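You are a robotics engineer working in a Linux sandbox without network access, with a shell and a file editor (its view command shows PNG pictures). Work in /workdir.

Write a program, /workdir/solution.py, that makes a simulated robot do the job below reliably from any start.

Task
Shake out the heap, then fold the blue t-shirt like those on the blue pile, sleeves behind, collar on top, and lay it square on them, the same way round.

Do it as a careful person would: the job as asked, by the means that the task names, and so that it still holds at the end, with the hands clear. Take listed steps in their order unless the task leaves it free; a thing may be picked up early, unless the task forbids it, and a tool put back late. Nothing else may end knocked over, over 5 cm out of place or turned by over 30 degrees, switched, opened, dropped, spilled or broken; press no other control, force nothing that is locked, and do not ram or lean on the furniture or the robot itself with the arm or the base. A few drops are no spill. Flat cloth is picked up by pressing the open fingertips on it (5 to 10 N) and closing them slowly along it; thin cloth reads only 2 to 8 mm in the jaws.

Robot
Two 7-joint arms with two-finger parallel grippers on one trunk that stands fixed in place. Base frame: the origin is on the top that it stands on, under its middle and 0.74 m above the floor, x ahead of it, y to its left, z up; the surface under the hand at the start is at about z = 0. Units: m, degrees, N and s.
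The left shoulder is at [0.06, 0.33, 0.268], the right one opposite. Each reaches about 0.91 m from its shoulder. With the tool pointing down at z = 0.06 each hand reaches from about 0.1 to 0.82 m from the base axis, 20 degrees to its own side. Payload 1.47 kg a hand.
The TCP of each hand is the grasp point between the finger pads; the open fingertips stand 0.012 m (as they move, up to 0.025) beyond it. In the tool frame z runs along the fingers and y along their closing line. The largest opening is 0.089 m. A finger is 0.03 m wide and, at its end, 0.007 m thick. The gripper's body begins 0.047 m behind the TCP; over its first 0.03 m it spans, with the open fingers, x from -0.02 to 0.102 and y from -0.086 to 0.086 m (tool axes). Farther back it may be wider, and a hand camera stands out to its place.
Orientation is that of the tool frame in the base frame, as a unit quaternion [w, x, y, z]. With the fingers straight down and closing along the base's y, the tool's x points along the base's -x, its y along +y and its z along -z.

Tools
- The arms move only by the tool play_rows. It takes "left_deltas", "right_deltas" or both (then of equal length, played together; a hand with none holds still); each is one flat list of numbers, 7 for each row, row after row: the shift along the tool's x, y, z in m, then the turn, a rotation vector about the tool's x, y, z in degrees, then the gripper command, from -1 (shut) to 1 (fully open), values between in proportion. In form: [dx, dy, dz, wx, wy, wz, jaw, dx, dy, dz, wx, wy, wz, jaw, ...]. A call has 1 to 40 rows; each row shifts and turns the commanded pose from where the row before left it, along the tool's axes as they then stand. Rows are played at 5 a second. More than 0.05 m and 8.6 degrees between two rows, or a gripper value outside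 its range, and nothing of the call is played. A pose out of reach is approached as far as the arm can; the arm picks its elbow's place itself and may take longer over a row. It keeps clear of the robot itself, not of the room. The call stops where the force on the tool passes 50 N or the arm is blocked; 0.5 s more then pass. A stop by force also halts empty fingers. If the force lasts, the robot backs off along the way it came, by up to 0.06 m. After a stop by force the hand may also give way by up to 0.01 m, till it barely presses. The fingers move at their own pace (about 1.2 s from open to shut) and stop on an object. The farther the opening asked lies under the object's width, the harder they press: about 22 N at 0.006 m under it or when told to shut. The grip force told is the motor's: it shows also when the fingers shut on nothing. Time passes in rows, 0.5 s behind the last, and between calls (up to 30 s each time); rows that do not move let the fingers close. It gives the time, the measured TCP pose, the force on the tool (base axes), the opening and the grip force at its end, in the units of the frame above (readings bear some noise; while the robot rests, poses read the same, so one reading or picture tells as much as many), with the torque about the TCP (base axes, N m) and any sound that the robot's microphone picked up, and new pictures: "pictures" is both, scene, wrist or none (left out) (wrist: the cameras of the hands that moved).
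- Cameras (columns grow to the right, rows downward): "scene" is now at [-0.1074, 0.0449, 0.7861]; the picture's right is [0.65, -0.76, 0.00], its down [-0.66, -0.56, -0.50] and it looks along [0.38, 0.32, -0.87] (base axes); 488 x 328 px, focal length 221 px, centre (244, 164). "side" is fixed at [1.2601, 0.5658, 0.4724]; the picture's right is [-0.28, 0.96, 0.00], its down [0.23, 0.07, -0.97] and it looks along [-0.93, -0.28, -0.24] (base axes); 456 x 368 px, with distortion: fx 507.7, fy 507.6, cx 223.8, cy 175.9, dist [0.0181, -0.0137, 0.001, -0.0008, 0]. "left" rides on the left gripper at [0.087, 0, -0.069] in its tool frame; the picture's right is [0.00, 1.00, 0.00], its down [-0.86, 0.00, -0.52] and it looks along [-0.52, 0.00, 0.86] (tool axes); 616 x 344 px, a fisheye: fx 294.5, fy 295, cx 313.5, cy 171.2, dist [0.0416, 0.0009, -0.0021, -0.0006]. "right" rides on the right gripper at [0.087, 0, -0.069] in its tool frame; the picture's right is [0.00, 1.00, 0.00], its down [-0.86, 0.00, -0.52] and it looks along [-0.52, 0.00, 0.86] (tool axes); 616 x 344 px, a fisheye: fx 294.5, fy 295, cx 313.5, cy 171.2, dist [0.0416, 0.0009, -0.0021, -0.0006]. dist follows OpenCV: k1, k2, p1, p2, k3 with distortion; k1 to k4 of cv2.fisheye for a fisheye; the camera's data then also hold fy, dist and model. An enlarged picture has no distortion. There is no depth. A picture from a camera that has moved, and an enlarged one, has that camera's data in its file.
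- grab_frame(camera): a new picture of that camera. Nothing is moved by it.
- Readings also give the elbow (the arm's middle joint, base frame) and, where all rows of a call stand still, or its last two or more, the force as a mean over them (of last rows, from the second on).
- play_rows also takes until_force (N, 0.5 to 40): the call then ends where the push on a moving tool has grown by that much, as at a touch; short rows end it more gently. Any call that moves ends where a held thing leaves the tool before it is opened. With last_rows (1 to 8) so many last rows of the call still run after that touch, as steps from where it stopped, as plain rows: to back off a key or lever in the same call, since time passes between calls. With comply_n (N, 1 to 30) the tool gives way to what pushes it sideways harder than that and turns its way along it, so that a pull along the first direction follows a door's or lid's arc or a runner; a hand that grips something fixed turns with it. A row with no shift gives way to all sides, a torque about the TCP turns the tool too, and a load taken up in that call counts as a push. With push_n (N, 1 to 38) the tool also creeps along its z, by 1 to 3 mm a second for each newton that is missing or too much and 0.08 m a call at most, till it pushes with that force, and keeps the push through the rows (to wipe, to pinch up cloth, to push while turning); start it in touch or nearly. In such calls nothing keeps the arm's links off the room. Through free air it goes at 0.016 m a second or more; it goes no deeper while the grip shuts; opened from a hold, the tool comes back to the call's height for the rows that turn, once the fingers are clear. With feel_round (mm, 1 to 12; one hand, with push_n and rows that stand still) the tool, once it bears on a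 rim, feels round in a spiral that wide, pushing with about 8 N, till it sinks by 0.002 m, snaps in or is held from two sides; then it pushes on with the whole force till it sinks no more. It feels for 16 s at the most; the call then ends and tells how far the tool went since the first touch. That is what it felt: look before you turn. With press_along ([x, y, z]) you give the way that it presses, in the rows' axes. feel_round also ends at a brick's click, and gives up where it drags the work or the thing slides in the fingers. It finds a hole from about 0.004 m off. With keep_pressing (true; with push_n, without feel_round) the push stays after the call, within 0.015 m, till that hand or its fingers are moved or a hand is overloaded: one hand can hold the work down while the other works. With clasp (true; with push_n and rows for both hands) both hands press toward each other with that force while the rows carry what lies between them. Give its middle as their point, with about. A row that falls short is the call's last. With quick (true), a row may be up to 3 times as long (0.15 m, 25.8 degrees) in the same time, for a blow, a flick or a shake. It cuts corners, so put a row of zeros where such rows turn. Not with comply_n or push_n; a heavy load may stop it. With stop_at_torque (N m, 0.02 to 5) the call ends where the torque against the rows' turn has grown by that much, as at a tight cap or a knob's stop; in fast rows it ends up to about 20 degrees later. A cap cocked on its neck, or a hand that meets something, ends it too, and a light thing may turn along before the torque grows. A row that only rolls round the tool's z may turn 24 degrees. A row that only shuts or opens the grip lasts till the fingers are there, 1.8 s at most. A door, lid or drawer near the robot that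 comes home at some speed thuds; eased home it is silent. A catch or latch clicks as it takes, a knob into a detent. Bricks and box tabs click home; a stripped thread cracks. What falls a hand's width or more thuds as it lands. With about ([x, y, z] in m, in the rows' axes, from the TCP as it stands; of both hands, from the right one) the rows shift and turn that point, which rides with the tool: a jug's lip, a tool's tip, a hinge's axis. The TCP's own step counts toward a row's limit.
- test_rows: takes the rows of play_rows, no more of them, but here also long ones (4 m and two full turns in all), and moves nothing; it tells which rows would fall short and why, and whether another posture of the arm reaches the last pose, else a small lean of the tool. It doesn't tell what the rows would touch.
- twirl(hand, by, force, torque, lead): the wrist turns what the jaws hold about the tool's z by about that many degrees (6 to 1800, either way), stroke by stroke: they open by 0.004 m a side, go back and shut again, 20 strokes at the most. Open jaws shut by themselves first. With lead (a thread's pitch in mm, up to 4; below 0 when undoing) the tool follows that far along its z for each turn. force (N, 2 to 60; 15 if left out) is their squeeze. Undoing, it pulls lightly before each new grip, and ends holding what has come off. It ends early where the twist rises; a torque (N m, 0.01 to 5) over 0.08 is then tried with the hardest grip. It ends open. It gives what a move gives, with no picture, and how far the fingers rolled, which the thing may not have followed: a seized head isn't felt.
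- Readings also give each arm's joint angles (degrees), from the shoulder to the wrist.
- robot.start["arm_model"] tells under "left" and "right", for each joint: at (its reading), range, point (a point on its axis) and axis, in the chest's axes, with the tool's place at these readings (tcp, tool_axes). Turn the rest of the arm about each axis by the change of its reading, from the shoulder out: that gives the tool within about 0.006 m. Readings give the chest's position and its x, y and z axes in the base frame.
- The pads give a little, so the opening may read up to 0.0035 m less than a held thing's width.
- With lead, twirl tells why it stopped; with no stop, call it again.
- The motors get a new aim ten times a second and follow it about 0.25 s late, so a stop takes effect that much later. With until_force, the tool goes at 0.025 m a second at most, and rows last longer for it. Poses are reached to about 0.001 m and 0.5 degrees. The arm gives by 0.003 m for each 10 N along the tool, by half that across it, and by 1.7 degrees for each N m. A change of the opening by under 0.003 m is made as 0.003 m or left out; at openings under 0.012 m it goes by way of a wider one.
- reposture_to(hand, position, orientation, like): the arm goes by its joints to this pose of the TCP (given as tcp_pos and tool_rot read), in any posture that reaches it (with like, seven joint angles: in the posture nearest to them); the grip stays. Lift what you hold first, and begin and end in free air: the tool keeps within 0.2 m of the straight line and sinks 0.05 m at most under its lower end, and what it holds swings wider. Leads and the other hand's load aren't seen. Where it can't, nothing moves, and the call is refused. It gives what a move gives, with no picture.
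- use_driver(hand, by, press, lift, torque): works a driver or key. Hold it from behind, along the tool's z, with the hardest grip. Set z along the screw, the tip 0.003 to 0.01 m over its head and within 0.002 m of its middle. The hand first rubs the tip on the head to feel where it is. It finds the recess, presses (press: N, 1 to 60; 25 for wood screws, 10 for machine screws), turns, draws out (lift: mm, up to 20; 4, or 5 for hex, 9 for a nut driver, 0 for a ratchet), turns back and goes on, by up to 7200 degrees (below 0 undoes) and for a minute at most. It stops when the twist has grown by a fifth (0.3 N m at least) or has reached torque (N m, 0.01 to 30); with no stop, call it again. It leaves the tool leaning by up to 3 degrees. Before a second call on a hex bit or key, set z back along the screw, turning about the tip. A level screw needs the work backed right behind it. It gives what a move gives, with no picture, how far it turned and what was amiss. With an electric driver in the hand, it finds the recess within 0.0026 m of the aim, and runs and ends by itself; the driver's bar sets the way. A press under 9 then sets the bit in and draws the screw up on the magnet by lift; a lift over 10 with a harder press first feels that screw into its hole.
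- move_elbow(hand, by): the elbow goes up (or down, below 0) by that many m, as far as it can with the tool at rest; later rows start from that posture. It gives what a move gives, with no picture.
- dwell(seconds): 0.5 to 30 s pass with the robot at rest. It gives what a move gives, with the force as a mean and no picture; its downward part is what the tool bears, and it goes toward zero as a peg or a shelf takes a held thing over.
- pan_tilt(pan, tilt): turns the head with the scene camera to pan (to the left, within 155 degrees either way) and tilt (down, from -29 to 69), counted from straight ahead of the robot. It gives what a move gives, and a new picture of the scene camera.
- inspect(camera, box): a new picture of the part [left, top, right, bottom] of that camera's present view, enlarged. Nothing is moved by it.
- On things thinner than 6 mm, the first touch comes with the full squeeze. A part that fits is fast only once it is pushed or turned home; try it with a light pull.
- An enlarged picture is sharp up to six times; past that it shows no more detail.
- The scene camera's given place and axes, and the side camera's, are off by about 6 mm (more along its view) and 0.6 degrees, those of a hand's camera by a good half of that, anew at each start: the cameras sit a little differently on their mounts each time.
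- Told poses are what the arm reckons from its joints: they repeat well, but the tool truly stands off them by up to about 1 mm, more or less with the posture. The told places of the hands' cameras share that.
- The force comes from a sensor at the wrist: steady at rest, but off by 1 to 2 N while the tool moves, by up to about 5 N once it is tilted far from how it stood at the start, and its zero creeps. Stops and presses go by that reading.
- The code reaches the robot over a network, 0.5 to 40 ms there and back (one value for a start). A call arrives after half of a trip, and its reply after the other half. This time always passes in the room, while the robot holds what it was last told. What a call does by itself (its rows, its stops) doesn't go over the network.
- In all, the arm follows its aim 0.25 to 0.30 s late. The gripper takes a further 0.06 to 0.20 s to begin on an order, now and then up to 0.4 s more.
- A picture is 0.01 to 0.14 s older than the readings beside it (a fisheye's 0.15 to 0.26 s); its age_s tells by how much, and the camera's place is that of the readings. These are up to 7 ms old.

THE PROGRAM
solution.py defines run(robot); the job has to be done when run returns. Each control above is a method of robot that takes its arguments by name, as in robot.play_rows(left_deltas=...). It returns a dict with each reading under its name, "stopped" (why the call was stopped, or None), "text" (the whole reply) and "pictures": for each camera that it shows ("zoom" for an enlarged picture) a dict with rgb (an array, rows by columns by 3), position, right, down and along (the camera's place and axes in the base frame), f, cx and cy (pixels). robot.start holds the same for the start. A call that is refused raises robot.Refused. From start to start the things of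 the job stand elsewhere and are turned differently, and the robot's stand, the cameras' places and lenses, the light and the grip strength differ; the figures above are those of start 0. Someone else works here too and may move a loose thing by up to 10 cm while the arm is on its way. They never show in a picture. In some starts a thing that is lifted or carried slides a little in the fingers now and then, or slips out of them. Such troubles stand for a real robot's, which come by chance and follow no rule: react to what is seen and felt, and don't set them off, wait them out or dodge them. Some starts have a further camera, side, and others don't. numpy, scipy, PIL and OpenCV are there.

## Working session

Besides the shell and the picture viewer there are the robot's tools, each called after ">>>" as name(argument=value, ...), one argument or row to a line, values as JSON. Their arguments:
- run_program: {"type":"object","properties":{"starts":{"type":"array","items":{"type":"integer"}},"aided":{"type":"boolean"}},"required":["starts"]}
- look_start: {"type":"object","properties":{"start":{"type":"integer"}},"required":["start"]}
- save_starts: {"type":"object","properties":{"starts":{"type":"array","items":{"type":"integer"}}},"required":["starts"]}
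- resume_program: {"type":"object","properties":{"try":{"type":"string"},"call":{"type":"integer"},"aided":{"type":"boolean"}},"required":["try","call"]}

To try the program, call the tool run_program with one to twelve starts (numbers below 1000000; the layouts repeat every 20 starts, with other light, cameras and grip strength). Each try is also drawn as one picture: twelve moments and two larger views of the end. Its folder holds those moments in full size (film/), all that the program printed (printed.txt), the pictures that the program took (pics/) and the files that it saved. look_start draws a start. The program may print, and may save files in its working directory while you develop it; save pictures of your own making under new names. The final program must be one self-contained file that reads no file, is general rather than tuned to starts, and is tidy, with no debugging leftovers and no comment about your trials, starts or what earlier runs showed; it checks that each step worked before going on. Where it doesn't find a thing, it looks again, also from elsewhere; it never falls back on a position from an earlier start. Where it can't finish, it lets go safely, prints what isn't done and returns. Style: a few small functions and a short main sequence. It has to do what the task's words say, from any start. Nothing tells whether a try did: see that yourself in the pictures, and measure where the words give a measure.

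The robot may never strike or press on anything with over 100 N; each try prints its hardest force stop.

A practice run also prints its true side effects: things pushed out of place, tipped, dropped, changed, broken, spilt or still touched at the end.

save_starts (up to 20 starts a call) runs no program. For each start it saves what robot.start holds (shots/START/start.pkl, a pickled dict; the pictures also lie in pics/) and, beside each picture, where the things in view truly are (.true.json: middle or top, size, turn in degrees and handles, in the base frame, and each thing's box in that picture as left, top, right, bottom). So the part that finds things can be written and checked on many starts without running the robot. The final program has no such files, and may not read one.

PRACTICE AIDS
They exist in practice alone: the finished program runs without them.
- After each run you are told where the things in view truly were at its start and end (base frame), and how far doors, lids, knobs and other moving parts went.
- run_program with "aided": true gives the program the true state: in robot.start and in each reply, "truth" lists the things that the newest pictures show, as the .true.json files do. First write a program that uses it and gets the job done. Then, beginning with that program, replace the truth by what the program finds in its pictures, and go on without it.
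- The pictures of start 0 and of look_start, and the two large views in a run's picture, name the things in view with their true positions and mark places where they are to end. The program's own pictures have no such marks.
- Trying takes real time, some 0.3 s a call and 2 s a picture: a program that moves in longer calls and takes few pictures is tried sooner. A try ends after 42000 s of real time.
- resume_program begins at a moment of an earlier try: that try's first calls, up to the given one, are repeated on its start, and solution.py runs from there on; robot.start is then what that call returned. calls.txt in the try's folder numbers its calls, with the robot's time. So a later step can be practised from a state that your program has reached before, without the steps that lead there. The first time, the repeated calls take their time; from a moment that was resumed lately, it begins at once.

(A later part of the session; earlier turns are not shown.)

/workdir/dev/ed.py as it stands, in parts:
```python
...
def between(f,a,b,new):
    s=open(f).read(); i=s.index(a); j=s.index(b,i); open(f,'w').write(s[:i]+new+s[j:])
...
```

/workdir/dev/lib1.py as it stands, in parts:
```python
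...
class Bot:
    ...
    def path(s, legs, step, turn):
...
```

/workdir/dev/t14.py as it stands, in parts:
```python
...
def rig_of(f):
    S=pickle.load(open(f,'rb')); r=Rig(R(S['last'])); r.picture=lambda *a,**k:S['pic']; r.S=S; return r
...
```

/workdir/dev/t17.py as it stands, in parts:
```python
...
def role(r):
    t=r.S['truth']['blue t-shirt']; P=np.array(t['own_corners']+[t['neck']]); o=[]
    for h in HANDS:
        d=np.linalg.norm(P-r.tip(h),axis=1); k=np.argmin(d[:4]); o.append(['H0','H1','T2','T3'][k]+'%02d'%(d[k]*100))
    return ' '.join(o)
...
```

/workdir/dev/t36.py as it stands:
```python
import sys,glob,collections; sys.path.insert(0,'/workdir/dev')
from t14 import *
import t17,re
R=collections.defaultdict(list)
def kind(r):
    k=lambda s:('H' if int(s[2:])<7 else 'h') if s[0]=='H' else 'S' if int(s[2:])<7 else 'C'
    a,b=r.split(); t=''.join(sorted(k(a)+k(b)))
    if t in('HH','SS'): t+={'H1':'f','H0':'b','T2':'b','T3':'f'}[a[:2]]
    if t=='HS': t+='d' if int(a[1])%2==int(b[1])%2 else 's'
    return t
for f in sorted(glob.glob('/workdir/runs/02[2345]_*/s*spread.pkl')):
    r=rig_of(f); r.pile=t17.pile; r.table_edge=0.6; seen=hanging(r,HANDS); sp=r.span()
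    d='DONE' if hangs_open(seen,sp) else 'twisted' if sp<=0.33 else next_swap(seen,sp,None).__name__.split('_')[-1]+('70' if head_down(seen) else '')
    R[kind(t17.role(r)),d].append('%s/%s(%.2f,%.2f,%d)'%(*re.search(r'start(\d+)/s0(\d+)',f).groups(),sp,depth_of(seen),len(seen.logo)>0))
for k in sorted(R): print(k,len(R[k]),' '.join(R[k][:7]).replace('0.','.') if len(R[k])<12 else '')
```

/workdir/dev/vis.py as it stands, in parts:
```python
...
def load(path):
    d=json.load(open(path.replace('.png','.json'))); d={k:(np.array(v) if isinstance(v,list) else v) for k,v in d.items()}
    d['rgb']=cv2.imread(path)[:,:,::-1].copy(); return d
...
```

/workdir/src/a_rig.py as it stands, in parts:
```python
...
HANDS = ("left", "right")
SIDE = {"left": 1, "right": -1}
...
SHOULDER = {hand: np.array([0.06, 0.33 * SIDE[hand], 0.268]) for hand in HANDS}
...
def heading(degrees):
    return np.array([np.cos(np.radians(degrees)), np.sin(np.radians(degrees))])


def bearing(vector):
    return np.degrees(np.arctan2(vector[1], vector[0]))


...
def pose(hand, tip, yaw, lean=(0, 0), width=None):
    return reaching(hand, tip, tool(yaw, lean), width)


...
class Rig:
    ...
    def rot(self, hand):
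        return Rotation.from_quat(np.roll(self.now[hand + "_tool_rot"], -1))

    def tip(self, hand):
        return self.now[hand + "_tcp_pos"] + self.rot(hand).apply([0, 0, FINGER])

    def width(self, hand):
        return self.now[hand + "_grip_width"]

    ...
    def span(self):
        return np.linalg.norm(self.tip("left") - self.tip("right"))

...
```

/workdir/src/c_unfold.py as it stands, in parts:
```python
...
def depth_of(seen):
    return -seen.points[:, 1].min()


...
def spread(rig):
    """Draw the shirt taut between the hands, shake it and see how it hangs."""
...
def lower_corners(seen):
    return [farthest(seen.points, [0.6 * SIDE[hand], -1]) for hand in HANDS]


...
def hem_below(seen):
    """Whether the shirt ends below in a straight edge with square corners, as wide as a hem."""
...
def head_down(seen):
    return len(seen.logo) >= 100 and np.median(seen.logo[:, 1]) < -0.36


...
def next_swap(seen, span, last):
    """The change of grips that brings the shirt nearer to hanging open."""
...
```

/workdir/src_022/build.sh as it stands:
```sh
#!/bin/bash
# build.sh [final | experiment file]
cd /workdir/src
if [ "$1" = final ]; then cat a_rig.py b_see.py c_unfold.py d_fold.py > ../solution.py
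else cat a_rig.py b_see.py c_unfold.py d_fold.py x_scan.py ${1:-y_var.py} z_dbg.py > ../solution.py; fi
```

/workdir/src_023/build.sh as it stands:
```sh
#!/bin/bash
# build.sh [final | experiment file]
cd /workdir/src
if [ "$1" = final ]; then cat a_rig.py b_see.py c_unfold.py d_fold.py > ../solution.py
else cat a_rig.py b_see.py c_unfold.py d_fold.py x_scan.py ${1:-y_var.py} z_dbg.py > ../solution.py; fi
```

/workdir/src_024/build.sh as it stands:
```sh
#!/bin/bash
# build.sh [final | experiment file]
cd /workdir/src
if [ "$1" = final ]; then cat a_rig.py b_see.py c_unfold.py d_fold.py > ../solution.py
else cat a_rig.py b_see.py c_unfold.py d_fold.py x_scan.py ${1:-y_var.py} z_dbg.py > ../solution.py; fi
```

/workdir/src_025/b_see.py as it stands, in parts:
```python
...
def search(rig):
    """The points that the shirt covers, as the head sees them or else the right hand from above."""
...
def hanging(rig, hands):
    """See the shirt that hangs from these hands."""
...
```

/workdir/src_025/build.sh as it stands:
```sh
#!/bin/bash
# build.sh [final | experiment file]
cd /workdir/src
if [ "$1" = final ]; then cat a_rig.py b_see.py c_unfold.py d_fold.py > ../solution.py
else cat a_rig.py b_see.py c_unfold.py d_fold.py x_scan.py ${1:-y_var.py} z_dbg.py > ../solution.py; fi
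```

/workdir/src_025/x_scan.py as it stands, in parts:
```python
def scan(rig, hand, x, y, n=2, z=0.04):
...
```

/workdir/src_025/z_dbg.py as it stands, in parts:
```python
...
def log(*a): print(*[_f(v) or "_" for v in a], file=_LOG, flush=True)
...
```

```bash
cd /workdir && cat dev/mock.py dev/t17.py dev/story.py dev/ed.py; python dev/t36.py
```

```text
"""kinematic dry run: python dev/mock.py prog.py [start.pkl-like last state]"""
import sys,pickle,numpy as np,os
sys.path.insert(0,'/workdir/dev')
from scipy.spatial.transform import Rotation as Rot
from scipy.optimize import least_squares
import kin
LO=np.array([-360,-117,-360,-11,-360,-97,-360.]);HI=np.array([360,120,360,225,360,180,360.])
def segd(a,b,c,d):
    t=np.linspace(0,1,8)[:,None]; P=a+(b-a)*t; Q=c+(d-c)*t
    return np.linalg.norm(P[:,None]-Q[None],axis=2).min()
class Refused(Exception): pass
class Mock:
    Refused=Refused
    def __init__(s,last,pics):
        s.q={h:np.array(last[h+'_joint angles'],float) for h in('left','right')}; s.t=last['time']; s.pics=pics; s.n=0
        s.p={h:np.array(last[h+'_tcp_pos']) for h in s.q}; s.R={h:Rot.from_quat(np.roll(last[h+'_tool_rot'],-1)) for h in s.q}
        s.w={h:last[h+'_grip_width'] for h in s.q}; s.start=s.out(); s.start['pictures']=last.get('pictures',{})
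    def out(s,**k):
        o=dict(time=round(s.t,1),stopped=None,text='',pictures={})
        for h in s.q:
            o.update({h+'_tcp_pos':s.p[h].round(4).tolist(),h+'_tool_rot':np.roll(s.R[h].as_quat(),1).tolist(),h+'_grip_width':s.w[h],h+'_grasp_force':20.,h+'_force':[0,0,0],h+'_torque':[0,0,0],h+'_joint angles':s.q[h].tolist()})
        o.update(k); return o
    def ik(s,h,p,R,q0):
        def f(q):
            P,T=kin.fk(h,q); return np.r_[(P-p)*100,(Rot.from_matrix(T)*R.inv()).as_rotvec()*30,(q-q0)*0.0005,q[2]*0.002]
        r=least_squares(f,q0,method='lm',max_nfev=300); return r.x,np.linalg.norm(r.fun[:6])/100
    def play_rows(s,left_deltas=None,right_deltas=None,quick=False,pictures=None,**kw):
        D={h:np.reshape(d,(-1,7)) for h,d in(('left',left_deltas),('right',right_deltas)) if d is not None}; n=len(next(iter(D.values()))); s.n+=1; W={}
        def warn(k,v,big=True):
            if k not in W or (v>W[k][0] if big else v<W[k][0]): W[k]=(round(float(v),3),i)
        for i in range(n):
            for h,d in D.items():
                r=d[i]; k=3 if quick else 1
                if np.linalg.norm(r[:3])>0.05*k+1e-9 or np.linalg.norm(r[3:6])>8.6*k+1e-9 and (np.linalg.norm(r[3:5])>1e-6 or abs(r[5])>24): raise Refused(f'row {r}')
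                s.p[h]=s.p[h]+s.R[h].apply(r[:3]); s.R[h]=s.R[h]*Rot.from_rotvec(r[3:6],degrees=True); s.w[h]=max(0.005,(r[6]+1)*0.0445)
                q,e=s.ik(h,s.p[h],s.R[h],s.q[h]); dq=abs(q-s.q[h]).max(); s.q[h]=q
                if e>0.003: warn(h+' short',e)
                if dq>42: warn(h+' dq',dq)
                ex=kin.fk(h,q,True)[2][3][0]
                if ex<-0.125: warn(h+' elbow x',ex,False)
                if q[3]>177: warn(h+' J4',q[3])
                if abs(q[6])>175: warn(h+' J7',abs(q[6]))
            A={}
            for h in s.q:
                P,T,pts,_=kin.fk(h,s.q[h],True); A[h]=[(pts[0]*[1,1,0],pts[0],.063),(pts[0],pts[3],.055),(pts[3],pts[5],.05),(pts[5],pts[6],.045),(pts[6],P-T[:,2]*.08,.045),(P-T[:,2]*.06-T[:,1]*.065,P-T[:,2]*.06+T[:,1]*.065,.022),(P-T[:,2]*.07,P-T[:,2]*.07+T[:,0]*.09,.022),(P-T[:,2]*.05,P+T[:,2]*.01,.016)]
            d=min(segd(a,b,c,e)-r-t for a,b,r in A['left'] for c,e,t in A['right'])
            if d<0.04: warn('gap',d,False)
        s.t+=n*0.2+0.5
        if W: print(f'call {s.n} t={s.t:.1f} rows {n}',W,{h:s.p[h].round(2).tolist() for h in D})
        return s.out()
    def reposture_to(s,hand,position,orientation,like=None):
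        s.p[hand]=np.array(position); s.R[hand]=Rot.from_quat(np.roll(orientation,-1)); s.q[hand],_=s.ik(hand,s.p[hand],s.R[hand],np.array(like)); s.t+=4; return s.out()
    def pic(s): return s.out(pictures={'scene':s.pics(s)})
    def grab_frame(s,camera): return s.pic()
    def inspect(s,camera,box): return s.pic()
    def pan_tilt(s,pan,tilt): return s.pic()
    def dwell(s,seconds): s.t+=seconds; return s.out()
def synth(polys,base):
    import cv2,vis
    pic=dict(base); im=np.zeros_like(base['rgb']); im[:]=(170,165,140)
    for P in polys:
        P=np.array(P,float); P=np.c_[P,np.zeros(len(P))] if P.shape[1]==2 else P
        cv2.fillPoly(im,[np.round((vis.project(pic,P)-.5)*16).astype(np.int32)],(60,100,180),shift=4)
    pic['rgb']=im; return pic
import sys,glob,re
sys.path.insert(0,'/workdir/dev'); from t14 import *
pile=stack_in(rig_of('/workdir/runs/018_start0/s003_main.pkl').S['pic'],0.035)
def sil(r):
    picture, grip = r.picture(), np.mean([r.tip(h) for h in HANDS], axis=0)
    wall = np.insert(WALL, 0, grip[0], axis=-1); rays = wall - picture["position"]
    behind = wall - rays * (wall[..., 2:] - 0.03) / np.minimum(rays[..., 2:], -1e-6)
    on_pile = (behind[..., :2] > pile.points.min(0) - 0.03).all(-1) & (behind[..., 0] < 0.6)
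    colours = sample(picture, wall); blue=is_blue(colours)
    shirt = cloth(blue & ~on_pile, np.linalg.norm(WALL - grip[1:] + [0, 0.2], axis=-1) < 0.15)
    return colours,blue,shirt,grip
def role(r):
    t=r.S['truth']['blue t-shirt']; P=np.array(t['own_corners']+[t['neck']]); o=[]
    for h in HANDS:
        d=np.linalg.norm(P-r.tip(h),axis=1); k=np.argmin(d[:4]); o.append(['H0','H1','T2','T3'][k]+'%02d'%(d[k]*100))
    return ' '.join(o)
if __name__=='__main__':
  for f in sorted(glob.glob('/workdir/runs/0[01][79]_*/*spread.pkl')+glob.glob('/workdir/runs/01[012]_*/*hemhold.pkl')):
    r=rig_of(f); colours,blue,shirt,grip=sil(r); P=WALL[shirt]-grip[1:]
    low=farthest(P,[0,-1]); c={h:farthest(P,[0.6*SIDE[h],-1]) for h in HANDS}; hem=c['left']-c['right']; w=np.linalg.norm(hem)
    uv=(P-c['right'])@axes(bearing(hem)); band=(uv[:,1]>0)&(uv[:,1]<0.2); ins=band&(uv[:,0]>0)&(uv[:,0]<w)
    fill=ins.sum()*16e-6/(w*0.2+1e-9); out=(band&~ins).sum()*16e-6/(w*0.2+1e-9); below=(uv[:,1]<0).sum()*16e-6/(w+1e-9)
    row=P[abs(P[:,1]+0.2)<0.04,0]
    inner=ndimage.binary_erosion(shirt,iterations=3); red=colours[...,1].astype(float); base=np.median(red[shirt])
    holes=inner&~blue; lab,n=ndimage.label(holes)
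    print(f[14:-4].replace('_start','_').replace('/s','/')[:11].ljust(11),role(r),'sp%.2f d%.2f ly%5.2f|w%.2f t%4.0f f%.2f o%.2f b%.3f|cy%6.3f r%6.3f|h%3d n%d l%3d'%(r.span(),-low[1],low[0],w,bearing(hem),fill,out,below,P[:,0].mean(),row.mean(),holes.sum(),n,(inner&is_lime(colours)).sum()))
import sys,re,glob
sys.path.insert(0,'/workdir/dev'); from t17 import role,rig_of
for d in sys.argv[1:]:
    out=[]
    for l in open(d+'/log.txt'):
        w=l.split(); t=re.search(r't=(\d+)',l); wd=re.search(r'w=([\d.]+),([\d.]+)',l); g=lambda k:(re.search(' '+k+r'=(\S+)',l) or [0,'?'])[1]
        ws=wd and '%d/%d'%(float(wd[1])*1000+.5,float(wd[2])*1000+.5)
        if w[0]=='dangle' and 'other=' in l: out.append(f"D{w[4][5].upper()}{w[3][3:6]}")
        elif w[0]=='snap' and w[2]=='spread':
            r=rig_of(glob.glob(d+'/s%03d_*'%int(w[1]))[0]); out.append(f"<{w[1]}:{role(r) if r.S['truth'] else ''} {r.span():.2f}>".replace(' 0.',' .'))
        elif w[0]=='pinch' and 'True' not in w[3]: out.append('X'+ws)
        elif w[0]=='trail': out.append(f"[d{g('depth')[1:4]} n{g('_')}]")
        elif w[0]=='swap_to_lowest' and 'hand=' in l: out.append(f"low{g('hand')[0].upper()}")
        elif w[0]=='swap_to_corners': out.append('corners')
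        elif w[0]=='MISS': out.append(f'MISS({w[2]}:{" ".join(w[5:9])}@{w[-3][:3]})')
        elif w[0] in('STOP','flipped') or w[0]=='short' and float(w[3])>0.012: out.append(f'{w[0]}({" ".join(w[1:4])})')
        elif w[0]=='halve': out.append('HALVE@'+t[1]+' more'+g('more')+' yaw'+g('yaw')[:4])
        elif w[0] in('fold_sides','take_packet') or w[0]=='lies_well' and 'beyond' in l: out.append(w[0][:6].upper()+'@'+t[1]+(g('beyond') if w[0]=='lies_well' else ''))
        elif w[0] in ('wall','ABORT','CHECK','VARIANT'): out.append(l.strip()[:11].replace('VARIANT ','V'))
    print(d.split('start')[-1],' '.join(out))
def sub(f,a,b):
    s=open(f).read(); assert s.count(a)==1,(f,a,s.count(a)); open(f,'w').write(s.replace(a,b))
def between(f,a,b,new):
    s=open(f).read(); i=s.index(a); j=s.index(b,i); open(f,'w').write(s[:i]+new+s[j:])
A,B,C,D=('/workdir/src/%s.py'%n for n in('a_rig','b_see','c_unfold','d_fold'))
('CC', 'twisted') 1 205/15(.32,.60,0)
('CH', 'lowest') 24 
('CH', 'round') 1 205/18(.64,.40,1)
('CS', 'corners') 3 106/16(.40,.68,0) 106/22(.43,.60,0) 212/17(.46,.59,0)
('CS', 'lowest') 3 80/17(.35,.56,0) 13/11(.39,.54,1) 205/24(.42,.57,0)
('CS', 'round') 7 86/15(.39,.71,0) 87/11(.44,.55,1) 88/15(.39,.59,1) 11/14(.39,.56,1) 13/18(.36,.72,0) 205/20(.47,.60,0) 216/17(.34,.64,0)
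('CS', 'twisted') 1 81/11(.30,.74,0)
('Ch', 'lowest') 3 87/09(.57,.36,0) 11/08(.68,.39,0) 11/12(.58,.46,0)
('HHb', 'lowest') 1 109/15(.36,.42,0)
('HHb', 'round') 6 87/18(.40,.68,0) 107/13(.34,.64,0) 203/19(.41,.68,0) 203/23(.35,.68,0) 211/21(.41,.66,0) 216/21(.43,.66,0)
('HHb', 'twisted') 1 109/11(.27,.42,0)
('HHf', 'DONE') 30 
('HHf', 'corners70') 11 84/11(.41,.60,1) 88/11(.41,.57,1) 95/17(.36,.58,1) 97/11(.37,.64,1) 106/11(.40,.58,1) 106/19(.36,.66,1) 13/15(.39,.63,1)
('HSd', 'lowest') 39 
('HSs', 'corners') 1 219/12(.43,.46,0)
('HSs', 'lowest') 13 
('HSs', 'round') 12 
('SSb', 'corners') 30 
('SSf', 'corners') 2 203/14(.64,.49,0) 211/16(.65,.49,0)
('SSf', 'lowest') 1 91/17(.52,.48,0)
('SSf', 'round') 1 219/23(.45,.59,1)
('Sh', 'lowest') 4 91/13(.51,.25,0) 2/09(.61,.34,1) 3/09(.62,.36,0) 9/12(.64,.41,1)
('hh', 'round') 1 11/10(.42,.63,0)
```

```bash
cd /workdir && cat > dev/t37.py <<'E'
import sys,glob,collections; sys.path.insert(0,'/workdir/dev')
from t14 import *
import t17,re
def kind(r):
    k=lambda s:('H' if int(s[2:])<7 else 'h') if s[0]=='H' else 'S' if int(s[2:])<7 else 'C'
    a,b=r.split(); t=''.join(sorted(k(a)+k(b)))
    if t in('HH','SS'): t+={'H1':'f','H0':'b','T2':'b','T3':'f'}[a[:2]]
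    if t=='HS': t+='d' if int(a[1])%2==int(b[1])%2 else 's'
    return t
rows=[]
for f in sorted(glob.glob('/workdir/runs/02[2345]_*/s*spread.pkl')):
    r=rig_of(f); r.pile=t17.pile; r.table_edge=0.6; seen=hanging(r,HANDS); sp=r.span(); k=kind(t17.role(r))
    if k in('HSs','HHb','CS','SSf','SSb','hh') or k=='CH' and hem_below(seen):
        l,rr=lower_corners(seen)
        rows.append((k,'%s/%s'%re.search(r'start(\d+)/s0(\d+)',f).groups(),'sp%.2f d%.2f'%(sp,depth_of(seen)),'hem' if hem_below(seen) else '---','logo%4d'%len(seen.logo),'%.2f'%np.median(seen.logo[:,1]) if len(seen.logo) else '     ','w%.2f t%3.0f'%(np.linalg.norm(l-rr),bearing(l-rr))))
for k in sorted(set(r[0] for r in rows)):
    R=[r for r in rows if r[0]==k]
    if k=='SSb': R=R[::3]
    for r in R: print(*r)
E
python dev/t37.py
```

```text
CH 205/18 sp0.64 d0.40 hem logo  66 -0.11 w0.38 t 28
CS 80/17 sp0.35 d0.56 --- logo   0       w0.33 t  3
CS 81/11 sp0.30 d0.74 --- logo   0       w0.32 t-25
CS 86/15 sp0.39 d0.71 --- logo   0       w0.33 t-20
CS 87/11 sp0.44 d0.55 hem logo 174 -0.09 w0.38 t  8
CS 88/15 sp0.39 d0.59 hem logo 169 -0.11 w0.35 t -5
CS 106/16 sp0.40 d0.68 hem logo   0       w0.41 t-10
CS 106/22 sp0.43 d0.60 hem logo   0       w0.40 t -3
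CS 11/14 sp0.39 d0.56 hem logo 143 -0.18 w0.37 t -6
CS 13/11 sp0.39 d0.54 --- logo 117 -0.11 w0.34 t -2
CS 13/18 sp0.36 d0.72 --- logo   0       w0.37 t 20
CS 205/20 sp0.47 d0.60 --- logo   0       w0.32 t-12
CS 205/24 sp0.42 d0.57 --- logo   0       w0.34 t 11
CS 212/17 sp0.46 d0.59 hem logo   0       w0.44 t  4
CS 216/17 sp0.34 d0.64 --- logo   0       w0.34 t-16
HHb 87/18 sp0.40 d0.68 --- logo   0       w0.37 t 11
HHb 107/13 sp0.34 d0.64 --- logo   0       w0.28 t -5
HHb 109/11 sp0.27 d0.42 --- logo   0       w0.02 t 14
HHb 109/15 sp0.36 d0.42 --- logo   0       w0.12 t-25
HHb 203/19 sp0.41 d0.68 --- logo   0       w0.28 t -2
HHb 203/23 sp0.35 d0.68 --- logo   0       w0.19 t-13
HHb 211/21 sp0.41 d0.66 --- logo   0       w0.51 t  4
HHb 216/21 sp0.43 d0.66 --- logo   0       w0.29 t 25
HSs 80/09 sp0.45 d0.64 --- logo 240 -0.32 w0.17 t-24
HSs 81/09 sp0.44 d0.63 --- logo 245 -0.31 w0.27 t-25
HSs 83/11 sp0.38 d0.61 --- logo 237 -0.30 w0.08 t 19
HSs 86/13 sp0.50 d0.43 --- logo  59 -0.26 w0.25 t  2
HSs 91/15 sp0.47 d0.53 --- logo   0       w0.41 t -3
HSs 95/15 sp0.49 d0.65 --- logo   0       w0.39 t 28
HSs 97/16 sp0.49 d0.62 --- logo   0       w0.02 t 11
HSs 100/09 sp0.44 d0.61 --- logo 250 -0.30 w0.18 t-17
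HSs 101/09 sp0.45 d0.66 --- logo 258 -0.32 w0.17 t-28
HSs 103/11 sp0.46 d0.65 --- logo 171 -0.32 w0.13 t 18
HSs 105/11 sp0.37 d0.59 --- logo 208 -0.28 w0.28 t 23
HSs 109/17 sp0.45 d0.55 --- logo 209 -0.24 w0.06 t-22
HSs 110/09 sp0.45 d0.66 --- logo 193 -0.32 w0.05 t-20
HSs 0/09 sp0.47 d0.64 --- logo 218 -0.30 w0.05 t-18
HSs 0/15 sp0.47 d0.64 --- logo 211 -0.31 w0.18 t-21
HSs 1/09 sp0.47 d0.66 --- logo 265 -0.32 w0.05 t-18
HSs 3/11 sp0.52 d0.61 --- logo   0       w0.03 t 18
HSs 5/11 sp0.51 d0.61 --- logo 219 -0.28 w0.02 t-22
HSs 7/11 sp0.46 d0.63 --- logo 241 -0.31 w0.18 t-18
HSs 203/12 sp0.51 d0.62 --- logo   0       w0.50 t 22
HSs 210/09 sp0.45 d0.65 --- logo 238 -0.31 w0.16 t-25
HSs 211/14 sp0.54 d0.62 --- logo   0       w0.42 t 15
HSs 212/09 sp0.46 d0.64 --- logo 233 -0.32 w0.18 t-27
HSs 219/12 sp0.43 d0.46 hem logo   0       w0.36 t 12
HSs 219/19 sp0.48 d0.71 --- logo   0       w0.49 t 28
HSs 219/21 sp0.51 d0.52 --- logo   0       w0.50 t  9
SSb 81/16 sp0.66 d0.54 hem logo   0       w0.44 t  2
SSb 94/11 sp0.66 d0.49 hem logo   0       w0.43 t  3
SSb 102/11 sp0.63 d0.48 hem logo   0       w0.42 t  2
SSb 105/13 sp0.64 d0.52 hem logo   0       w0.44 t -3
SSb 115/11 sp0.63 d0.48 hem logo   0       w0.43 t  3
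SSb 17/11 sp0.64 d0.48 hem logo   0       w0.44 t  1
SSb 4/11 sp0.64 d0.47 hem logo   0       w0.43 t -2
SSb 7/13 sp0.64 d0.52 hem logo   0       w0.43 t  2
SSb 210/11 sp0.64 d0.52 hem logo   0       w0.40 t  3
SSb 214/11 sp0.65 d0.49 hem logo   0       w0.43 t  0
SSf 91/17 sp0.52 d0.48 --- logo   0       w0.33 t  8
SSf 203/14 sp0.64 d0.49 hem logo   0       w0.42 t -5
SSf 211/16 sp0.65 d0.49 hem logo   0       w0.42 t -3
SSf 219/23 sp0.45 d0.59 hem logo 151 -0.12 w0.44 t-13
hh 11/10 sp0.42 d0.63 --- logo   0       w0.07 t-17
```

```bash
cd /workdir && python - <<'E'
import sys; sys.path.insert(0,'dev'); from ed import *
between(C,'def next_swap','def shake_out','''def next_swap(seen, span, last):
    """The change of grips that brings the shirt nearer to hanging open."""
    shows_print, depth = len(seen.logo) > 0, depth_of(seen)
    if head_down(seen) or hem_below(seen) and not shows_print:
        return swap_to_corners
    wrong_way_round = hem_below(seen) and depth > 0.45 if shows_print else depth > 0.57 and span < 0.47
    if wrong_way_round:
        return swap_to_corners if last is turn_round else turn_round
    return swap_to_lowest


''')
E
python dev/t36.py
cat > dev/t38.py <<'E'
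import sys,pickle,numpy as np,re,glob
sys.path.insert(0,'/workdir/dev'); import mock, t17
src=''.join(open(f'/workdir/src/{n}.py').read() for n in('a_rig','b_see','c_unfold','d_fold'))
def poly(P):
    import cv2
    X,Y=np.mgrid[0:0.68:0.002,-0.5:0.8:0.002]; m=np.zeros(X.shape,np.uint8)
    cv2.fillPoly(m,[np.round((np.array(P)[:,::-1]-[-0.5,0])/0.002).astype(np.int32)],1); return np.c_[X[m>0],Y[m>0]]
def setup(f):
    f=glob.glob('/workdir/runs/'+f+'*')[0]; S=pickle.load(open(f,'rb')); G={}; exec(src,G)
    class M(mock.Mock):
        def play_rows(s,**k):
            fr=sys._getframe(1); names=[]
            while fr: names.append(fr.f_code.co_name); fr=fr.f_back
            import io,contextlib; b=io.StringIO(); stop=None
            if 'until_force' in k: k={**k,'left_deltas':k['left_deltas'][:7*8],'right_deltas':k['right_deltas'][:7*8]}; stop='as much as was asked'
            with contextlib.redirect_stdout(b): o=super().play_rows(**k)
            if b.getvalue(): print([n for n in names if n not in('call','move','carry','<module>','play_rows')][:2],b.getvalue().strip())
            return dict(o,stopped=stop)
    m=M(S['last'],None); rig=G['Rig'](m); rig.pile=t17.pile; rig.table_edge=0.6
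    r=t17.rig_of(f); r.pile=t17.pile; r.table_edge=0.6
    return G,m,rig,t17.hanging(r,t17.HANDS)
if __name__=='__main__':
  G,m,rig,seen=setup('025_start203/s019'); t0=m.t
  G['lying']=lambda rig,h=0:poly([(0.56,-0.13),(0.21,-0.13),(0.2,0.3),(0.57,0.3)]); p0=G['pinch']
  def pinch(rig,g):
    print('   grips',{h:(v.tip.round(3).tolist(),round(G['bearing'](v.rot.apply([1,0,0]))),round(float(np.degrees(np.arcsin(v.rot.as_matrix()[2,1]))),1)) for h,v in g.items()}); r=p0(rig,g); print('   q',{h:np.round(m.q[h]).astype(int).tolist() for h in g}); return r
  G['pinch']=pinch
  G['turn_round'](rig,seen); print('time',m.t-t0,{h:np.round(m.q[h]).astype(int).tolist() for h in m.q})
E
python dev/t38.py
```

```text
('CC', 'twisted') 1 205/15(.32,.60,0)
('CH', 'lowest') 25 
('CS', 'corners') 3 106/16(.40,.68,0) 106/22(.43,.60,0) 212/17(.46,.59,0)
('CS', 'lowest') 3 80/17(.35,.56,0) 13/11(.39,.54,1) 205/24(.42,.57,0)
('CS', 'round') 7 86/15(.39,.71,0) 87/11(.44,.55,1) 88/15(.39,.59,1) 11/14(.39,.56,1) 13/18(.36,.72,0) 205/20(.47,.60,0) 216/17(.34,.64,0)
('CS', 'twisted') 1 81/11(.30,.74,0)
('Ch', 'lowest') 3 87/09(.57,.36,0) 11/08(.68,.39,0) 11/12(.58,.46,0)
('HHb', 'lowest') 1 109/15(.36,.42,0)
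('HHb', 'round') 6 87/18(.40,.68,0) 107/13(.34,.64,0) 203/19(.41,.68,0) 203/23(.35,.68,0) 211/21(.41,.66,0) 216/21(.43,.66,0)
('HHb', 'twisted') 1 109/11(.27,.42,0)
('HHf', 'DONE') 30 
('HHf', 'corners70') 11 84/11(.41,.60,1) 88/11(.41,.57,1) 95/17(.36,.58,1) 97/11(.37,.64,1) 106/11(.40,.58,1) 106/19(.36,.66,1) 13/15(.39,.63,1)
('HSd', 'lowest') 39 
('HSs', 'corners') 1 219/12(.43,.46,0)
('HSs', 'lowest') 25 
('SSb', 'corners') 30 
('SSf', 'corners') 2 203/14(.64,.49,0) 211/16(.65,.49,0)
('SSf', 'lowest') 1 91/17(.52,.48,0)
('SSf', 'round') 1 219/23(.45,.59,1)
('Sh', 'lowest') 4 91/13(.51,.25,0) 2/09(.61,.34,1) 3/09(.62,.36,0) 9/12(.64,.41,1)
('hh', 'round') 1 11/10(.42,.63,0)
   grips {'left': ([0.547, -0.117, 0.0], -46, 0.0), 'right': ([0.223, -0.117, 0.0], -134, 0.0)}
['pinch', 'pinch'] call 5 t=183.4 rows 15 {'right J7': (187.024, 14)} {'left': [0.55, -0.12, 0.02], 'right': [0.22, -0.12, 0.02]}
['pinch', 'pinch'] call 6 t=184.1 rows 1 {'right J7': (187.024, 0)} {'left': [0.55, -0.12, 0.02], 'right': [0.22, -0.12, 0.02]}
   q {'left': [43, 52, 0, 74, 0, 54, -3], 'right': [53, -10, 0, 170, 0, 20, 187]}
['turn_round'] call 7 t=187.8 rows 16 {'right J7': (187.017, 0)} {'left': [0.38, 0.19, 0.73], 'right': [0.38, -0.19, 0.73]}
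time 17.299999999999955 {'left': [5, -36, -2, 92, 38, 72, -36], 'right': [17, -36, -6, 93, 29, 69, -32]}
```

```bash
cd /workdir && python - <<'E'
import pickle
S=pickle.load(open('shots/0/start.pkl','rb'))
for h in ('left','right'):
    a=S['arm_model'][h]
    js=a['joints'] if isinstance(a,dict) and 'joints' in a else a
    print(h,[ (j['range']) for j in js] if isinstance(js,list) else js.keys())
E
grep -h "flipped\|STOP" runs/02*/log.txt | cut -c1-200 | head; python - <<'E'
import pickle,glob,numpy as np
mx={'left':[],'right':[]}
for f in glob.glob('/workdir/runs/02[345]_*/s*.pkl'):
    L=pickle.load(open(f,'rb'))['last']
    for h in mx: mx[h].append(L[h+'_joint angles'])
for h in mx: print(h,np.min(mx[h],0),np.max(mx[h],0))
E
```

```text
left dict_keys(['at', 'range', 'point', 'axis', 'slides', 'tcp', 'tool_axes'])
right dict_keys(['at', 'range', 'point', 'axis', 'slides', 'tcp', 'tool_axes'])
  STOP pinch stopped in row 10 (left hand): the force on the tool passed its limit at 64 N (the readings are from after the stop) (hand on the other arm) left [0.323,-0.121,0.126] [24, 18, 39, 112, -1
  flipped carry left [124, 52, -103, 154, 50, 84, -68]
  flipped let_go left [124, 52, -103, 154, 50, 84, -68]
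  flipped let_go left [127, 54, -122, 143, 36, 101, -66]
  flipped park left [93, 36, -131, 118, 26, 88, -66]
  STOP pinch stopped in row 8 (left hand): the arm was blocked (upper arm on something outside); the commanded pose is now the measured one left [0.368,0.143,0.095] [126, 63, -103, 142, 62, 77, 23]
  STOP pinch stopped in row 9 (right hand): the force on the tool passed its limit at 87 N (the readings are from after the stop) (hand on the other arm) right [0.337,0.123,0.127] [84, 19, -28, 108, 1
  STOP let_go stopped in row 4 (right hand): the force on the tool passed its limit at 62 N (the readings are from after the stop) (hand on the other arm) left [0.381,-0.124,0.075] [90, 33, -41, 103, 
  flipped carry left [134, -26, -105, 59, -34, 88, -30]
  flipped park right [110, 28, -142, 119, 17, 84, -56]
left [ -52.1  -53.8  -50.6   53.1  -33.3   28.6 -153.8] [ 62.5  18.6  58.3 159.5  92.9 108.4 129. ]
right [-109.7  -44.6  -49.6   48.2  -12.5   29.3 -153.8] [ 84.6  36.5 116.5 159.1  93.  109.5  71.9]
```

```bash
cd /workdir && python - <<'E'
import pickle
S=pickle.load(open('shots/0/start.pkl','rb'))
for h in ('left','right'): print(S['arm_model'][h]['range'])
E
```

```text
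[[-175.0, 175.0], [-116.0, 118.0], [-175.0, 175.0], [-3.0, 181.0], [-175.0, 175.0], [-95.0, 178.0], [-175.0, 175.0]]
[[-175.0, 175.0], [-116.0, 118.0], [-175.0, 175.0], [-3.0, 181.0], [-175.0, 175.0], [-95.0, 178.0], [-175.0, 175.0]]
```

```bash
cd /workdir && python - <<'E'
import sys; sys.path.insert(0,'dev'); from ed import *
between(C,'    if yaw is None:\n        yaw = bearing(tip','def take_tips','''    straight = bearing(tip - SHOULDER[hand][:2])
    if yaw is None:
        yaw = straight - 10 * SIDE[hand]
    yaw = np.clip(yaw + (inward - yaw + 90) % 180 - 90, straight - 152, straight + 152)
    return pose(hand, [*(tip + 0.018 * heading(inward)), 0], yaw, width=0.055)


''')
E
cat > src/y_var.py <<'E'
TRACE = "dangle spread take_packet firm_up trail swap_to_lowest swap_to_corners turn_round ends_of lies_well get_ready pinch halve fold_sides far_edge hangs_folded take_any breadth"
CAP = 340
class Done(Exception): pass
_dangle, _check, _confirm, _get_ready, _swap, _carry = dangle, lies_well, confirm, get_ready, swap_to_lowest, carry
def get_ready(rig):
    _get_ready(rig); log("PILE", *rig.pile[1:], rig.camera_error)
def dangle(rig, hand):
    if rig.now["time"] > CAP - 110: raise Done
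    return _dangle(rig, hand)
def swap_to_lowest(rig, seen):
    if rig.now["time"] > CAP - 60: raise Done
    return _swap(rig, seen)
def confirm(fact, otherwise):
    if not fact:
        who = sys._getframe(2).f_code.co_name if sys._getframe(1).f_code.co_name in ("carry", "find", "edge") else sys._getframe(1).f_code.co_name
        log("MISS", sys._getframe(1).f_code.co_name, who, otherwise, _S["rig"].now["time"], _S["rig"].width("left"), _S["rig"].width("right"))
        if " as the pile" in otherwise or "sags" in otherwise or "bunched" in otherwise: return
    _confirm(fact, otherwise)
def carry(rig, hands, *legs, **options):
    _carry(rig, hands, *legs, **options)
    if sys._getframe(1).f_code.co_name in ("lay_on_pile", "firm_up"): log("GRIPS", str(rig.width("left")), str(rig.width("right")))
def lies_well(rig):
    scan(rig, "left", *rig.pile.centre, 2)
    log("CHECK", bool(_check(rig))); raise Done
E
sed -i "s/        elif w\[0\]=='swap_to_corners': out.append('corners')/        elif w[0]=='swap_to_corners': out.append('corners')\n        elif w[0]=='turn_round': out.append('ROUND')/" dev/story.py
bash src/build.sh; python dev/t38.py; SP=0.68 TOP=42/s011 python dev/t16.py "[0.36,0.52,2]" 2>&1 | cut -c1-220 | tail -60
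```

```text
   grips {'left': ([0.547, -0.117, 0.0], -46, 0.0), 'right': ([0.223, -0.117, 0.0], -99, 0.0)}
   q {'left': [43, 52, 0, 74, 0, 54, -3], 'right': [53, -10, 0, 170, 0, 20, 152]}
time 16.89999999999995 {'left': [5, -36, -2, 92, 38, 72, -36], 'right': [17, -36, -6, 93, 29, 69, -32]}
['park', 'fold_side'] call 66 t=140.6 rows 6 {'gap': (0.032, 0)} {'left': [0.41, 0.46, 0.33], 'right': [0.41, -0.46, 0.33]}
['lay_on_pile'] call 84 t=170.0 rows 25 {'gap': (0.038, 24)} {'left': [0.17, 0.62, 0.46], 'right': [0.17, 0.39, 0.46]}
237.6 100
  reposture left 4.000
  reposture right 8.000
far_edge t=11.6 w=0.089,0.089 ->0.602
get_ready t=13.6 w=0.089,0.089 ->None
PILE [0.36,0.52] 2.000 0.350 0.281 [0.391,0.518] 177.685 [0.0,0.0,0.0,0.0,0.0,0.0]
get_ready t=13.6 w=0.089,0.089 ->None
take_any t=17.4 w=0.089,0.005 ->right holding=(right)
dangle t=23.0 w=0.089,0.005 ->0.759 hand=right other=left
dangle t=23.0 w=0.089,0.005 ->0.759 hand=right
spread t=41.1 w=0.005,0.005 ->None span=0.509
swap_to_lowest t=51.9 w=0.005,0.005 ->None span=0.700 y=0.104 z=-0.390 hand=right other=left
swap_to_lowest t=51.9 w=0.005,0.005 ->None
spread t=60.1 w=0.005,0.005 ->None span=0.339
swap_to_lowest t=71.3 w=0.005,0.005 ->None span=0.415 y=-0.008 z=-0.638 hand=left other=right
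swap_to_lowest t=71.3 w=0.005,0.005 ->None
spread t=83.3 w=0.005,0.005 ->None span=0.375
trail t=90.1 w=0.005,0.005 ->None span=0.620 depth=0.448 heights=[0.296,0.261] rest=(0.240,0.050) beyond=0.672 _=0
swap_to_corners t=96.6 w=0.005,0.005 ->None left=[0.168,-0.466] right=[-0.252,-0.434] tilt=0.018 depth=0.448
spread t=102.8 w=0.005,0.005 ->None span=0.433
trail t=111.3 w=0.005,0.005 ->None span=0.392 depth=0.710 heights=[0.445,0.443] rest=(0.220,0.300) beyond=0.672 _=1
halve t=119.2 w=0.045000002,0.045000002 ->None depth=0.710 more=0.054 fold=[0.241,-0.001] span=0.412 yaw=0.000
ends_of t=119.2 w=0.045000002,0.045000002 ->([0.236,-0.015],[0.601,-0.047]) inside=[0.274,-0.028] fold=[0.236,-0.015]
fold_sides t=140.6 w=0.039999981999999996,0.039999981999999996 ->None fold=[0.236,-0.015] top=[0.601,-0.047] hand=left
ends_of t=142.6 w=0.089,0.039999981999999996 ->([0.226,-0.012],[0.589,-0.047]) inside=[0.266,-0.019] fold=[0.226,-0.012]
breadth t=142.6 w=0.089,0.039999981999999996 ->0.278 through=[0.408,-0.03]
GRIPS 0.005 0.005
GRIPS 0.005 0.005
firm_up t=161.6 w=0.005,0.005 ->None _=1 thin=(left,right)
take_packet t=161.6 w=0.005,0.005 ->(0.363,(0.102,-0.102)) packet=(0.363,-0.012) yaws=(82,120)
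GRIPS 0.005 0.005
hangs_folded t=164.5 w=0.005,0.005 ->True length=0.363 top=0.012 bottom=-0.368
GRIPS 0.005 0.005
GRIPS 0.005 0.005
  slow smooth 251 rows 53.700
TOP _
lies_well t=237.6 w=0.089,0.0350000065 ->False fold=-0.008 left=-0.016 right=-0.010 sticking_out=0.015 logo_off=[-0.007,0.001]
CHECK False
lies_well t=237.6 w=0.089,0.0350000065 ->None
ABORT _ 237.600
wall 21.431
```

```bash
cd /workdir && for d in runs/017_start0 runs/021_start0 runs/016_start0 runs/025_*; do echo $d $(grep -h "^ABORT\|^wall" $d/log.txt | tr '\n' ' ') $(tail -1 $d/calls.txt | cut -c1-40); done
```

```text
runs/017_start0 88 146.0 s grab_frame
runs/021_start0 wall 2366.995 113 189.3 s grab_frame
runs/016_start0 ABORT stopped in row 4 (left hand): the force on the tool passed its limit at 63 N (the readings are from after the stop); the commanded pose is now the measured one 70 122.0 s play_rows
runs/025_start203 ABORT _ 257.300 wall 7013.056 122 257.3 s play_rows
runs/025_start205 ABORT _ 265.900 wall 7892.700 116 265.9 s grab_frame
runs/025_start208 ABORT _ 308.300 wall 7805.895 139 308.3 s play_rows
runs/025_start210 ABORT _ 200.600 wall 4827.853 95 200.6 s play_rows
runs/025_start211 ABORT _ 241.500 wall 6677.373 103 241.5 s grab_frame
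runs/025_start212 ABORT _ 374.700 wall 8633.154 170 374.7 s play_rows
runs/025_start213 ABORT _ 365.300 wall 8480.887 164 365.3 s reposture_to
runs/025_start214 ABORT _ 317.600 wall 8247.434 145 317.6 s reposture_to
runs/025_start215 ABORT _ 323.700 wall 8168.133 144 323.7 s play_rows
runs/025_start216 ABORT _ 262.100 wall 7119.691 118 262.1 s play_rows
runs/025_start218 ABORT _ 316.300 wall 7910.597 142 316.3 s play_rows
runs/025_start219 ABORT _ 267.800 wall 8090.311 124 267.8 s play_rows
```

>>> run_program(
  starts=[203,211,205,216,219,210],
  aided=true,
)

```text
start 203: the program ran to its end; ended at 424 s after 202 calls; force stops 0; side effects: none; picture: runs/026_start203/film.png
truly, at the start (base frame, m): blue t-shirt middle [0.358, 0.153, 0.044], its own corners (two of the hem, then the upper outer ends) [[0.452, 0.16, 0.003], [0.348, 0.134, 0.002], [0.439, 0.278, 0.012], [0.427, 0.093, 0.001]], the middle of its top edge [0.249, 0.184, 0.005], 12% lying open; folded blue t-shirt middle [0.351, 0.543, 0.029], turned 92.0 degrees; folded blue t-shirt middle [0.345, 0.549, 0.009], turned 90.0 degrees
truly, at the end (base frame, m): blue t-shirt middle [0.385, 0.552, 0.049], its own corners (two of the hem, then the upper outer ends) [[0.252, 0.466, 0.041], [0.284, 0.63, 0.042], [0.297, 0.602, 0.04], [0.331, 0.497, 0.046]], the middle of its top edge [0.191, 0.534, 0.041], 32% lying open; green shorts middle [0.395, -0.564, 0.04], its own corners (two of the hem, then the upper outer ends) [[0.338, -0.381, 0.031], [0.323, -0.398, 0.042], [0.243, -0.512, 0.033], [0.243, -0.501, 0.043]], the middle of its top edge [0.235, -0.692, 0.049], 33% lying open; folded blue t-shirt middle [0.351, 0.543, 0.029], turned 92.0 degrees; folded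 green shorts middle [0.373, -0.549, 0.024], turned 91.0 degrees; folded green shorts middle [0.391, -0.534, 0.008], turned 89.0 degrees; folded blue t-shirt middle [0.345, 0.549, 0.009], turned 90.0 degrees
Not done yet: the hands would come too near each other.
Not done yet: an arm falls short of its way.
Not done yet: an arm falls short of its way.
Not done yet: an arm falls short of its way.
Not done yet: an arm falls short of its way.
Not done yet: an arm falls short of its way.
Not done yet: an arm falls short of its way.
Not done yet: an arm falls short of its way.
Not done yet: an arm falls short of its way.
Not done yet: an arm falls short of its way.
Not done yet: an arm falls short of its way.

start 211: the program ran to its end; ended at 303 s after 127 calls; force stops 0; side effects: none; picture: runs/026_start211/film.png
truly, at the start (base frame, m): blue t-shirt middle [0.358, 0.153, 0.044], its own corners (two of the hem, then the upper outer ends) [[0.452, 0.16, 0.003], [0.348, 0.134, 0.002], [0.439, 0.278, 0.012], [0.427, 0.093, 0.001]], the middle of its top edge [0.249, 0.184, 0.005], 12% lying open; folded blue t-shirt middle [0.367, 0.502, 0.029], turned 94.0 degrees; folded blue t-shirt middle [0.362, 0.507, 0.009], turned 91.0 degrees
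truly, at the end (base frame, m): blue t-shirt middle [0.392, 0.501, 0.05], its own corners (two of the hem, then the upper outer ends) [[0.245, 0.408, 0.047], [0.273, 0.561, 0.041], [0.353, 0.532, 0.04], [0.331, 0.455, 0.047]], the middle of its top edge [0.201, 0.485, 0.041], 30% lying open; folded blue t-shirt middle [0.367, 0.502, 0.029], turned 94.0 degrees; green shorts middle [0.395, -0.564, 0.04], its own corners (two of the hem, then the upper outer ends) [[0.338, -0.381, 0.031], [0.323, -0.398, 0.042], [0.243, -0.512, 0.033], [0.243, -0.501, 0.043]], the middle of its top edge [0.235, -0.692, 0.049], 33% lying open; folded blue t-shirt middle [0.362, 0.507, 0.009], turned 91.0 degrees; folded green shorts middle [0.373, -0.549, 0.024], turned 91.0 degrees; folded green shorts middle [0.391, -0.534, 0.008], turned 89.0 degrees

start 205: the program ran to its end; ended at 302 s after 132 calls; force stops 0; side effects: none; picture: runs/026_start205/film.png
truly, at the start (base frame, m): blue t-shirt middle [0.358, 0.153, 0.044], its own corners (two of the hem, then the upper outer ends) [[0.452, 0.16, 0.003], [0.348, 0.134, 0.002], [0.439, 0.278, 0.012], [0.427, 0.093, 0.001]], the middle of its top edge [0.249, 0.184, 0.005], 12% lying open; folded blue t-shirt middle [0.371, 0.505, 0.029], turned 90.0 degrees; folded blue t-shirt middle [0.365, 0.514, 0.009], turned 88.0 degrees
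truly, at the end (base frame, m): blue t-shirt middle [0.398, 0.505, 0.05], its own corners (two of the hem, then the upper outer ends) [[0.227, 0.447, 0.047], [0.259, 0.563, 0.05], [0.38, 0.545, 0.04], [0.345, 0.427, 0.04]], the middle of its top edge [0.214, 0.508, 0.041], 29% lying open; folded blue t-shirt middle [0.371, 0.505, 0.029], turned 90.0 degrees; green shorts middle [0.395, -0.564, 0.04], its own corners (two of the hem, then the upper outer ends) [[0.338, -0.381, 0.031], [0.323, -0.398, 0.042], [0.243, -0.512, 0.033], [0.243, -0.501, 0.043]], the middle of its top edge [0.235, -0.692, 0.049], 33% lying open; folded green shorts middle [0.373, -0.549, 0.024], turned 91.0 degrees; folded blue t-shirt middle [0.365, 0.514, 0.009], turned 88.0 degrees; folded green shorts middle [0.391, -0.534, 0.008], turned 89.0 degrees
Not done yet: stopped in row 5 (right hand): the held thing left the tool; the commanded pose is now the measured one.

start 216: the program ran to its end; ended at 315 s after 138 calls; force stops 0; side effects: none; picture: runs/026_start216/film.png
truly, at the start (base frame, m): blue t-shirt middle [0.358, 0.177, 0.054], its own corners (two of the hem, then the upper outer ends) [[0.44, 0.138, 0.002], [0.415, 0.155, 0.002], [0.446, 0.225, 0.026], [0.435, 0.218, 0.001]], the middle of its top edge [0.328, 0.186, 0.087], 10% lying open; folded blue t-shirt middle [0.373, 0.492, 0.029], turned 87.0 degrees; folded blue t-shirt middle [0.368, 0.504, 0.009], turned 85.0 degrees
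truly, at the end (base frame, m): blue t-shirt middle [0.381, 0.491, 0.05], its own corners (two of the hem, then the upper outer ends) [[0.222, 0.456, 0.041], [0.255, 0.536, 0.041], [0.346, 0.516, 0.041], [0.297, 0.412, 0.04]], the middle of its top edge [0.192, 0.501, 0.041], 30% lying open; folded blue t-shirt middle [0.373, 0.492, 0.029], turned 87.0 degrees; green shorts middle [0.395, -0.564, 0.04], its own corners (two of the hem, then the upper outer ends) [[0.338, -0.381, 0.031], [0.323, -0.398, 0.042], [0.242, -0.512, 0.033], [0.243, -0.501, 0.043]], the middle of its top edge [0.234, -0.692, 0.049], 33% lying open; folded green shorts middle [0.373, -0.549, 0.024], turned 91.0 degrees; folded blue t-shirt middle [0.368, 0.504, 0.009], turned 85.0 degrees; folded green shorts middle [0.391, -0.535, 0.008], turned 89.0 degrees

start 219: the program ran to its end; ended at 321 s after 143 calls; force stops 0; side effects: none; picture: runs/026_start219/film.png
truly, at the start (base frame, m): blue t-shirt middle [0.358, 0.153, 0.044], its own corners (two of the hem, then the upper outer ends) [[0.452, 0.16, 0.003], [0.348, 0.134, 0.002], [0.439, 0.278, 0.012], [0.427, 0.093, 0.001]], the middle of its top edge [0.249, 0.184, 0.005], 12% lying open; folded blue t-shirt middle [0.378, 0.483, 0.029], turned 93.0 degrees; folded blue t-shirt middle [0.373, 0.488, 0.009], turned 90.0 degrees
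truly, at the end (base frame, m): blue t-shirt middle [0.4, 0.486, 0.051], its own corners (two of the hem, then the upper outer ends) [[0.265, 0.439, 0.041], [0.292, 0.539, 0.052], [0.34, 0.56, 0.04], [0.378, 0.384, 0.043]], the middle of its top edge [0.209, 0.471, 0.041], 29% lying open; folded blue t-shirt middle [0.378, 0.483, 0.029], turned 93.0 degrees; green shorts middle [0.395, -0.564, 0.04], its own corners (two of the hem, then the upper outer ends) [[0.338, -0.381, 0.031], [0.323, -0.398, 0.042], [0.243, -0.512, 0.033], [0.243, -0.501, 0.043]], the middle of its top edge [0.235, -0.692, 0.049], 33% lying open; folded green shorts middle [0.373, -0.549, 0.024], turned 91.0 degrees; folded blue t-shirt middle [0.373, 0.488, 0.009], turned 90.0 degrees; folded green shorts middle [0.391, -0.534, 0.008], turned 89.0 degrees

start 210: the program ran to its end; ended at 277 s after 117 calls; force stops 0; side effects: none; picture: runs/026_start210/film.png
truly, at the start (base frame, m): blue t-shirt middle [0.342, 0.198, 0.044], its own corners (two of the hem, then the upper outer ends) [[0.248, 0.19, 0.004], [0.352, 0.216, 0.002], [0.261, 0.073, 0.012], [0.273, 0.257, 0.001]], the middle of its top edge [0.451, 0.166, 0.005], 12% lying open; folded blue t-shirt middle [0.353, 0.53, 0.029], turned 92.0 degrees; folded blue t-shirt middle [0.346, 0.537, 0.009], turned 89.0 degrees
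truly, at the end (base frame, m): blue t-shirt middle [0.362, 0.525, 0.05], its own corners (two of the hem, then the upper outer ends) [[0.222, 0.452, 0.041], [0.241, 0.596, 0.041], [0.303, 0.584, 0.04], [0.308, 0.482, 0.04]], the middle of its top edge [0.17, 0.509, 0.045], 30% lying open; green shorts middle [0.395, -0.564, 0.04], its own corners (two of the hem, then the upper outer ends) [[0.338, -0.381, 0.031], [0.323, -0.398, 0.042], [0.242, -0.512, 0.033], [0.243, -0.501, 0.043]], the middle of its top edge [0.234, -0.692, 0.049], 33% lying open; folded blue t-shirt middle [0.353, 0.53, 0.029], turned 92.0 degrees; folded green shorts middle [0.373, -0.549, 0.024], turned 91.0 degrees; folded blue t-shirt middle [0.346, 0.537, 0.009], turned 89.0 degrees; folded green shorts middle [0.391, -0.535, 0.008], turned 89.0 degrees
```

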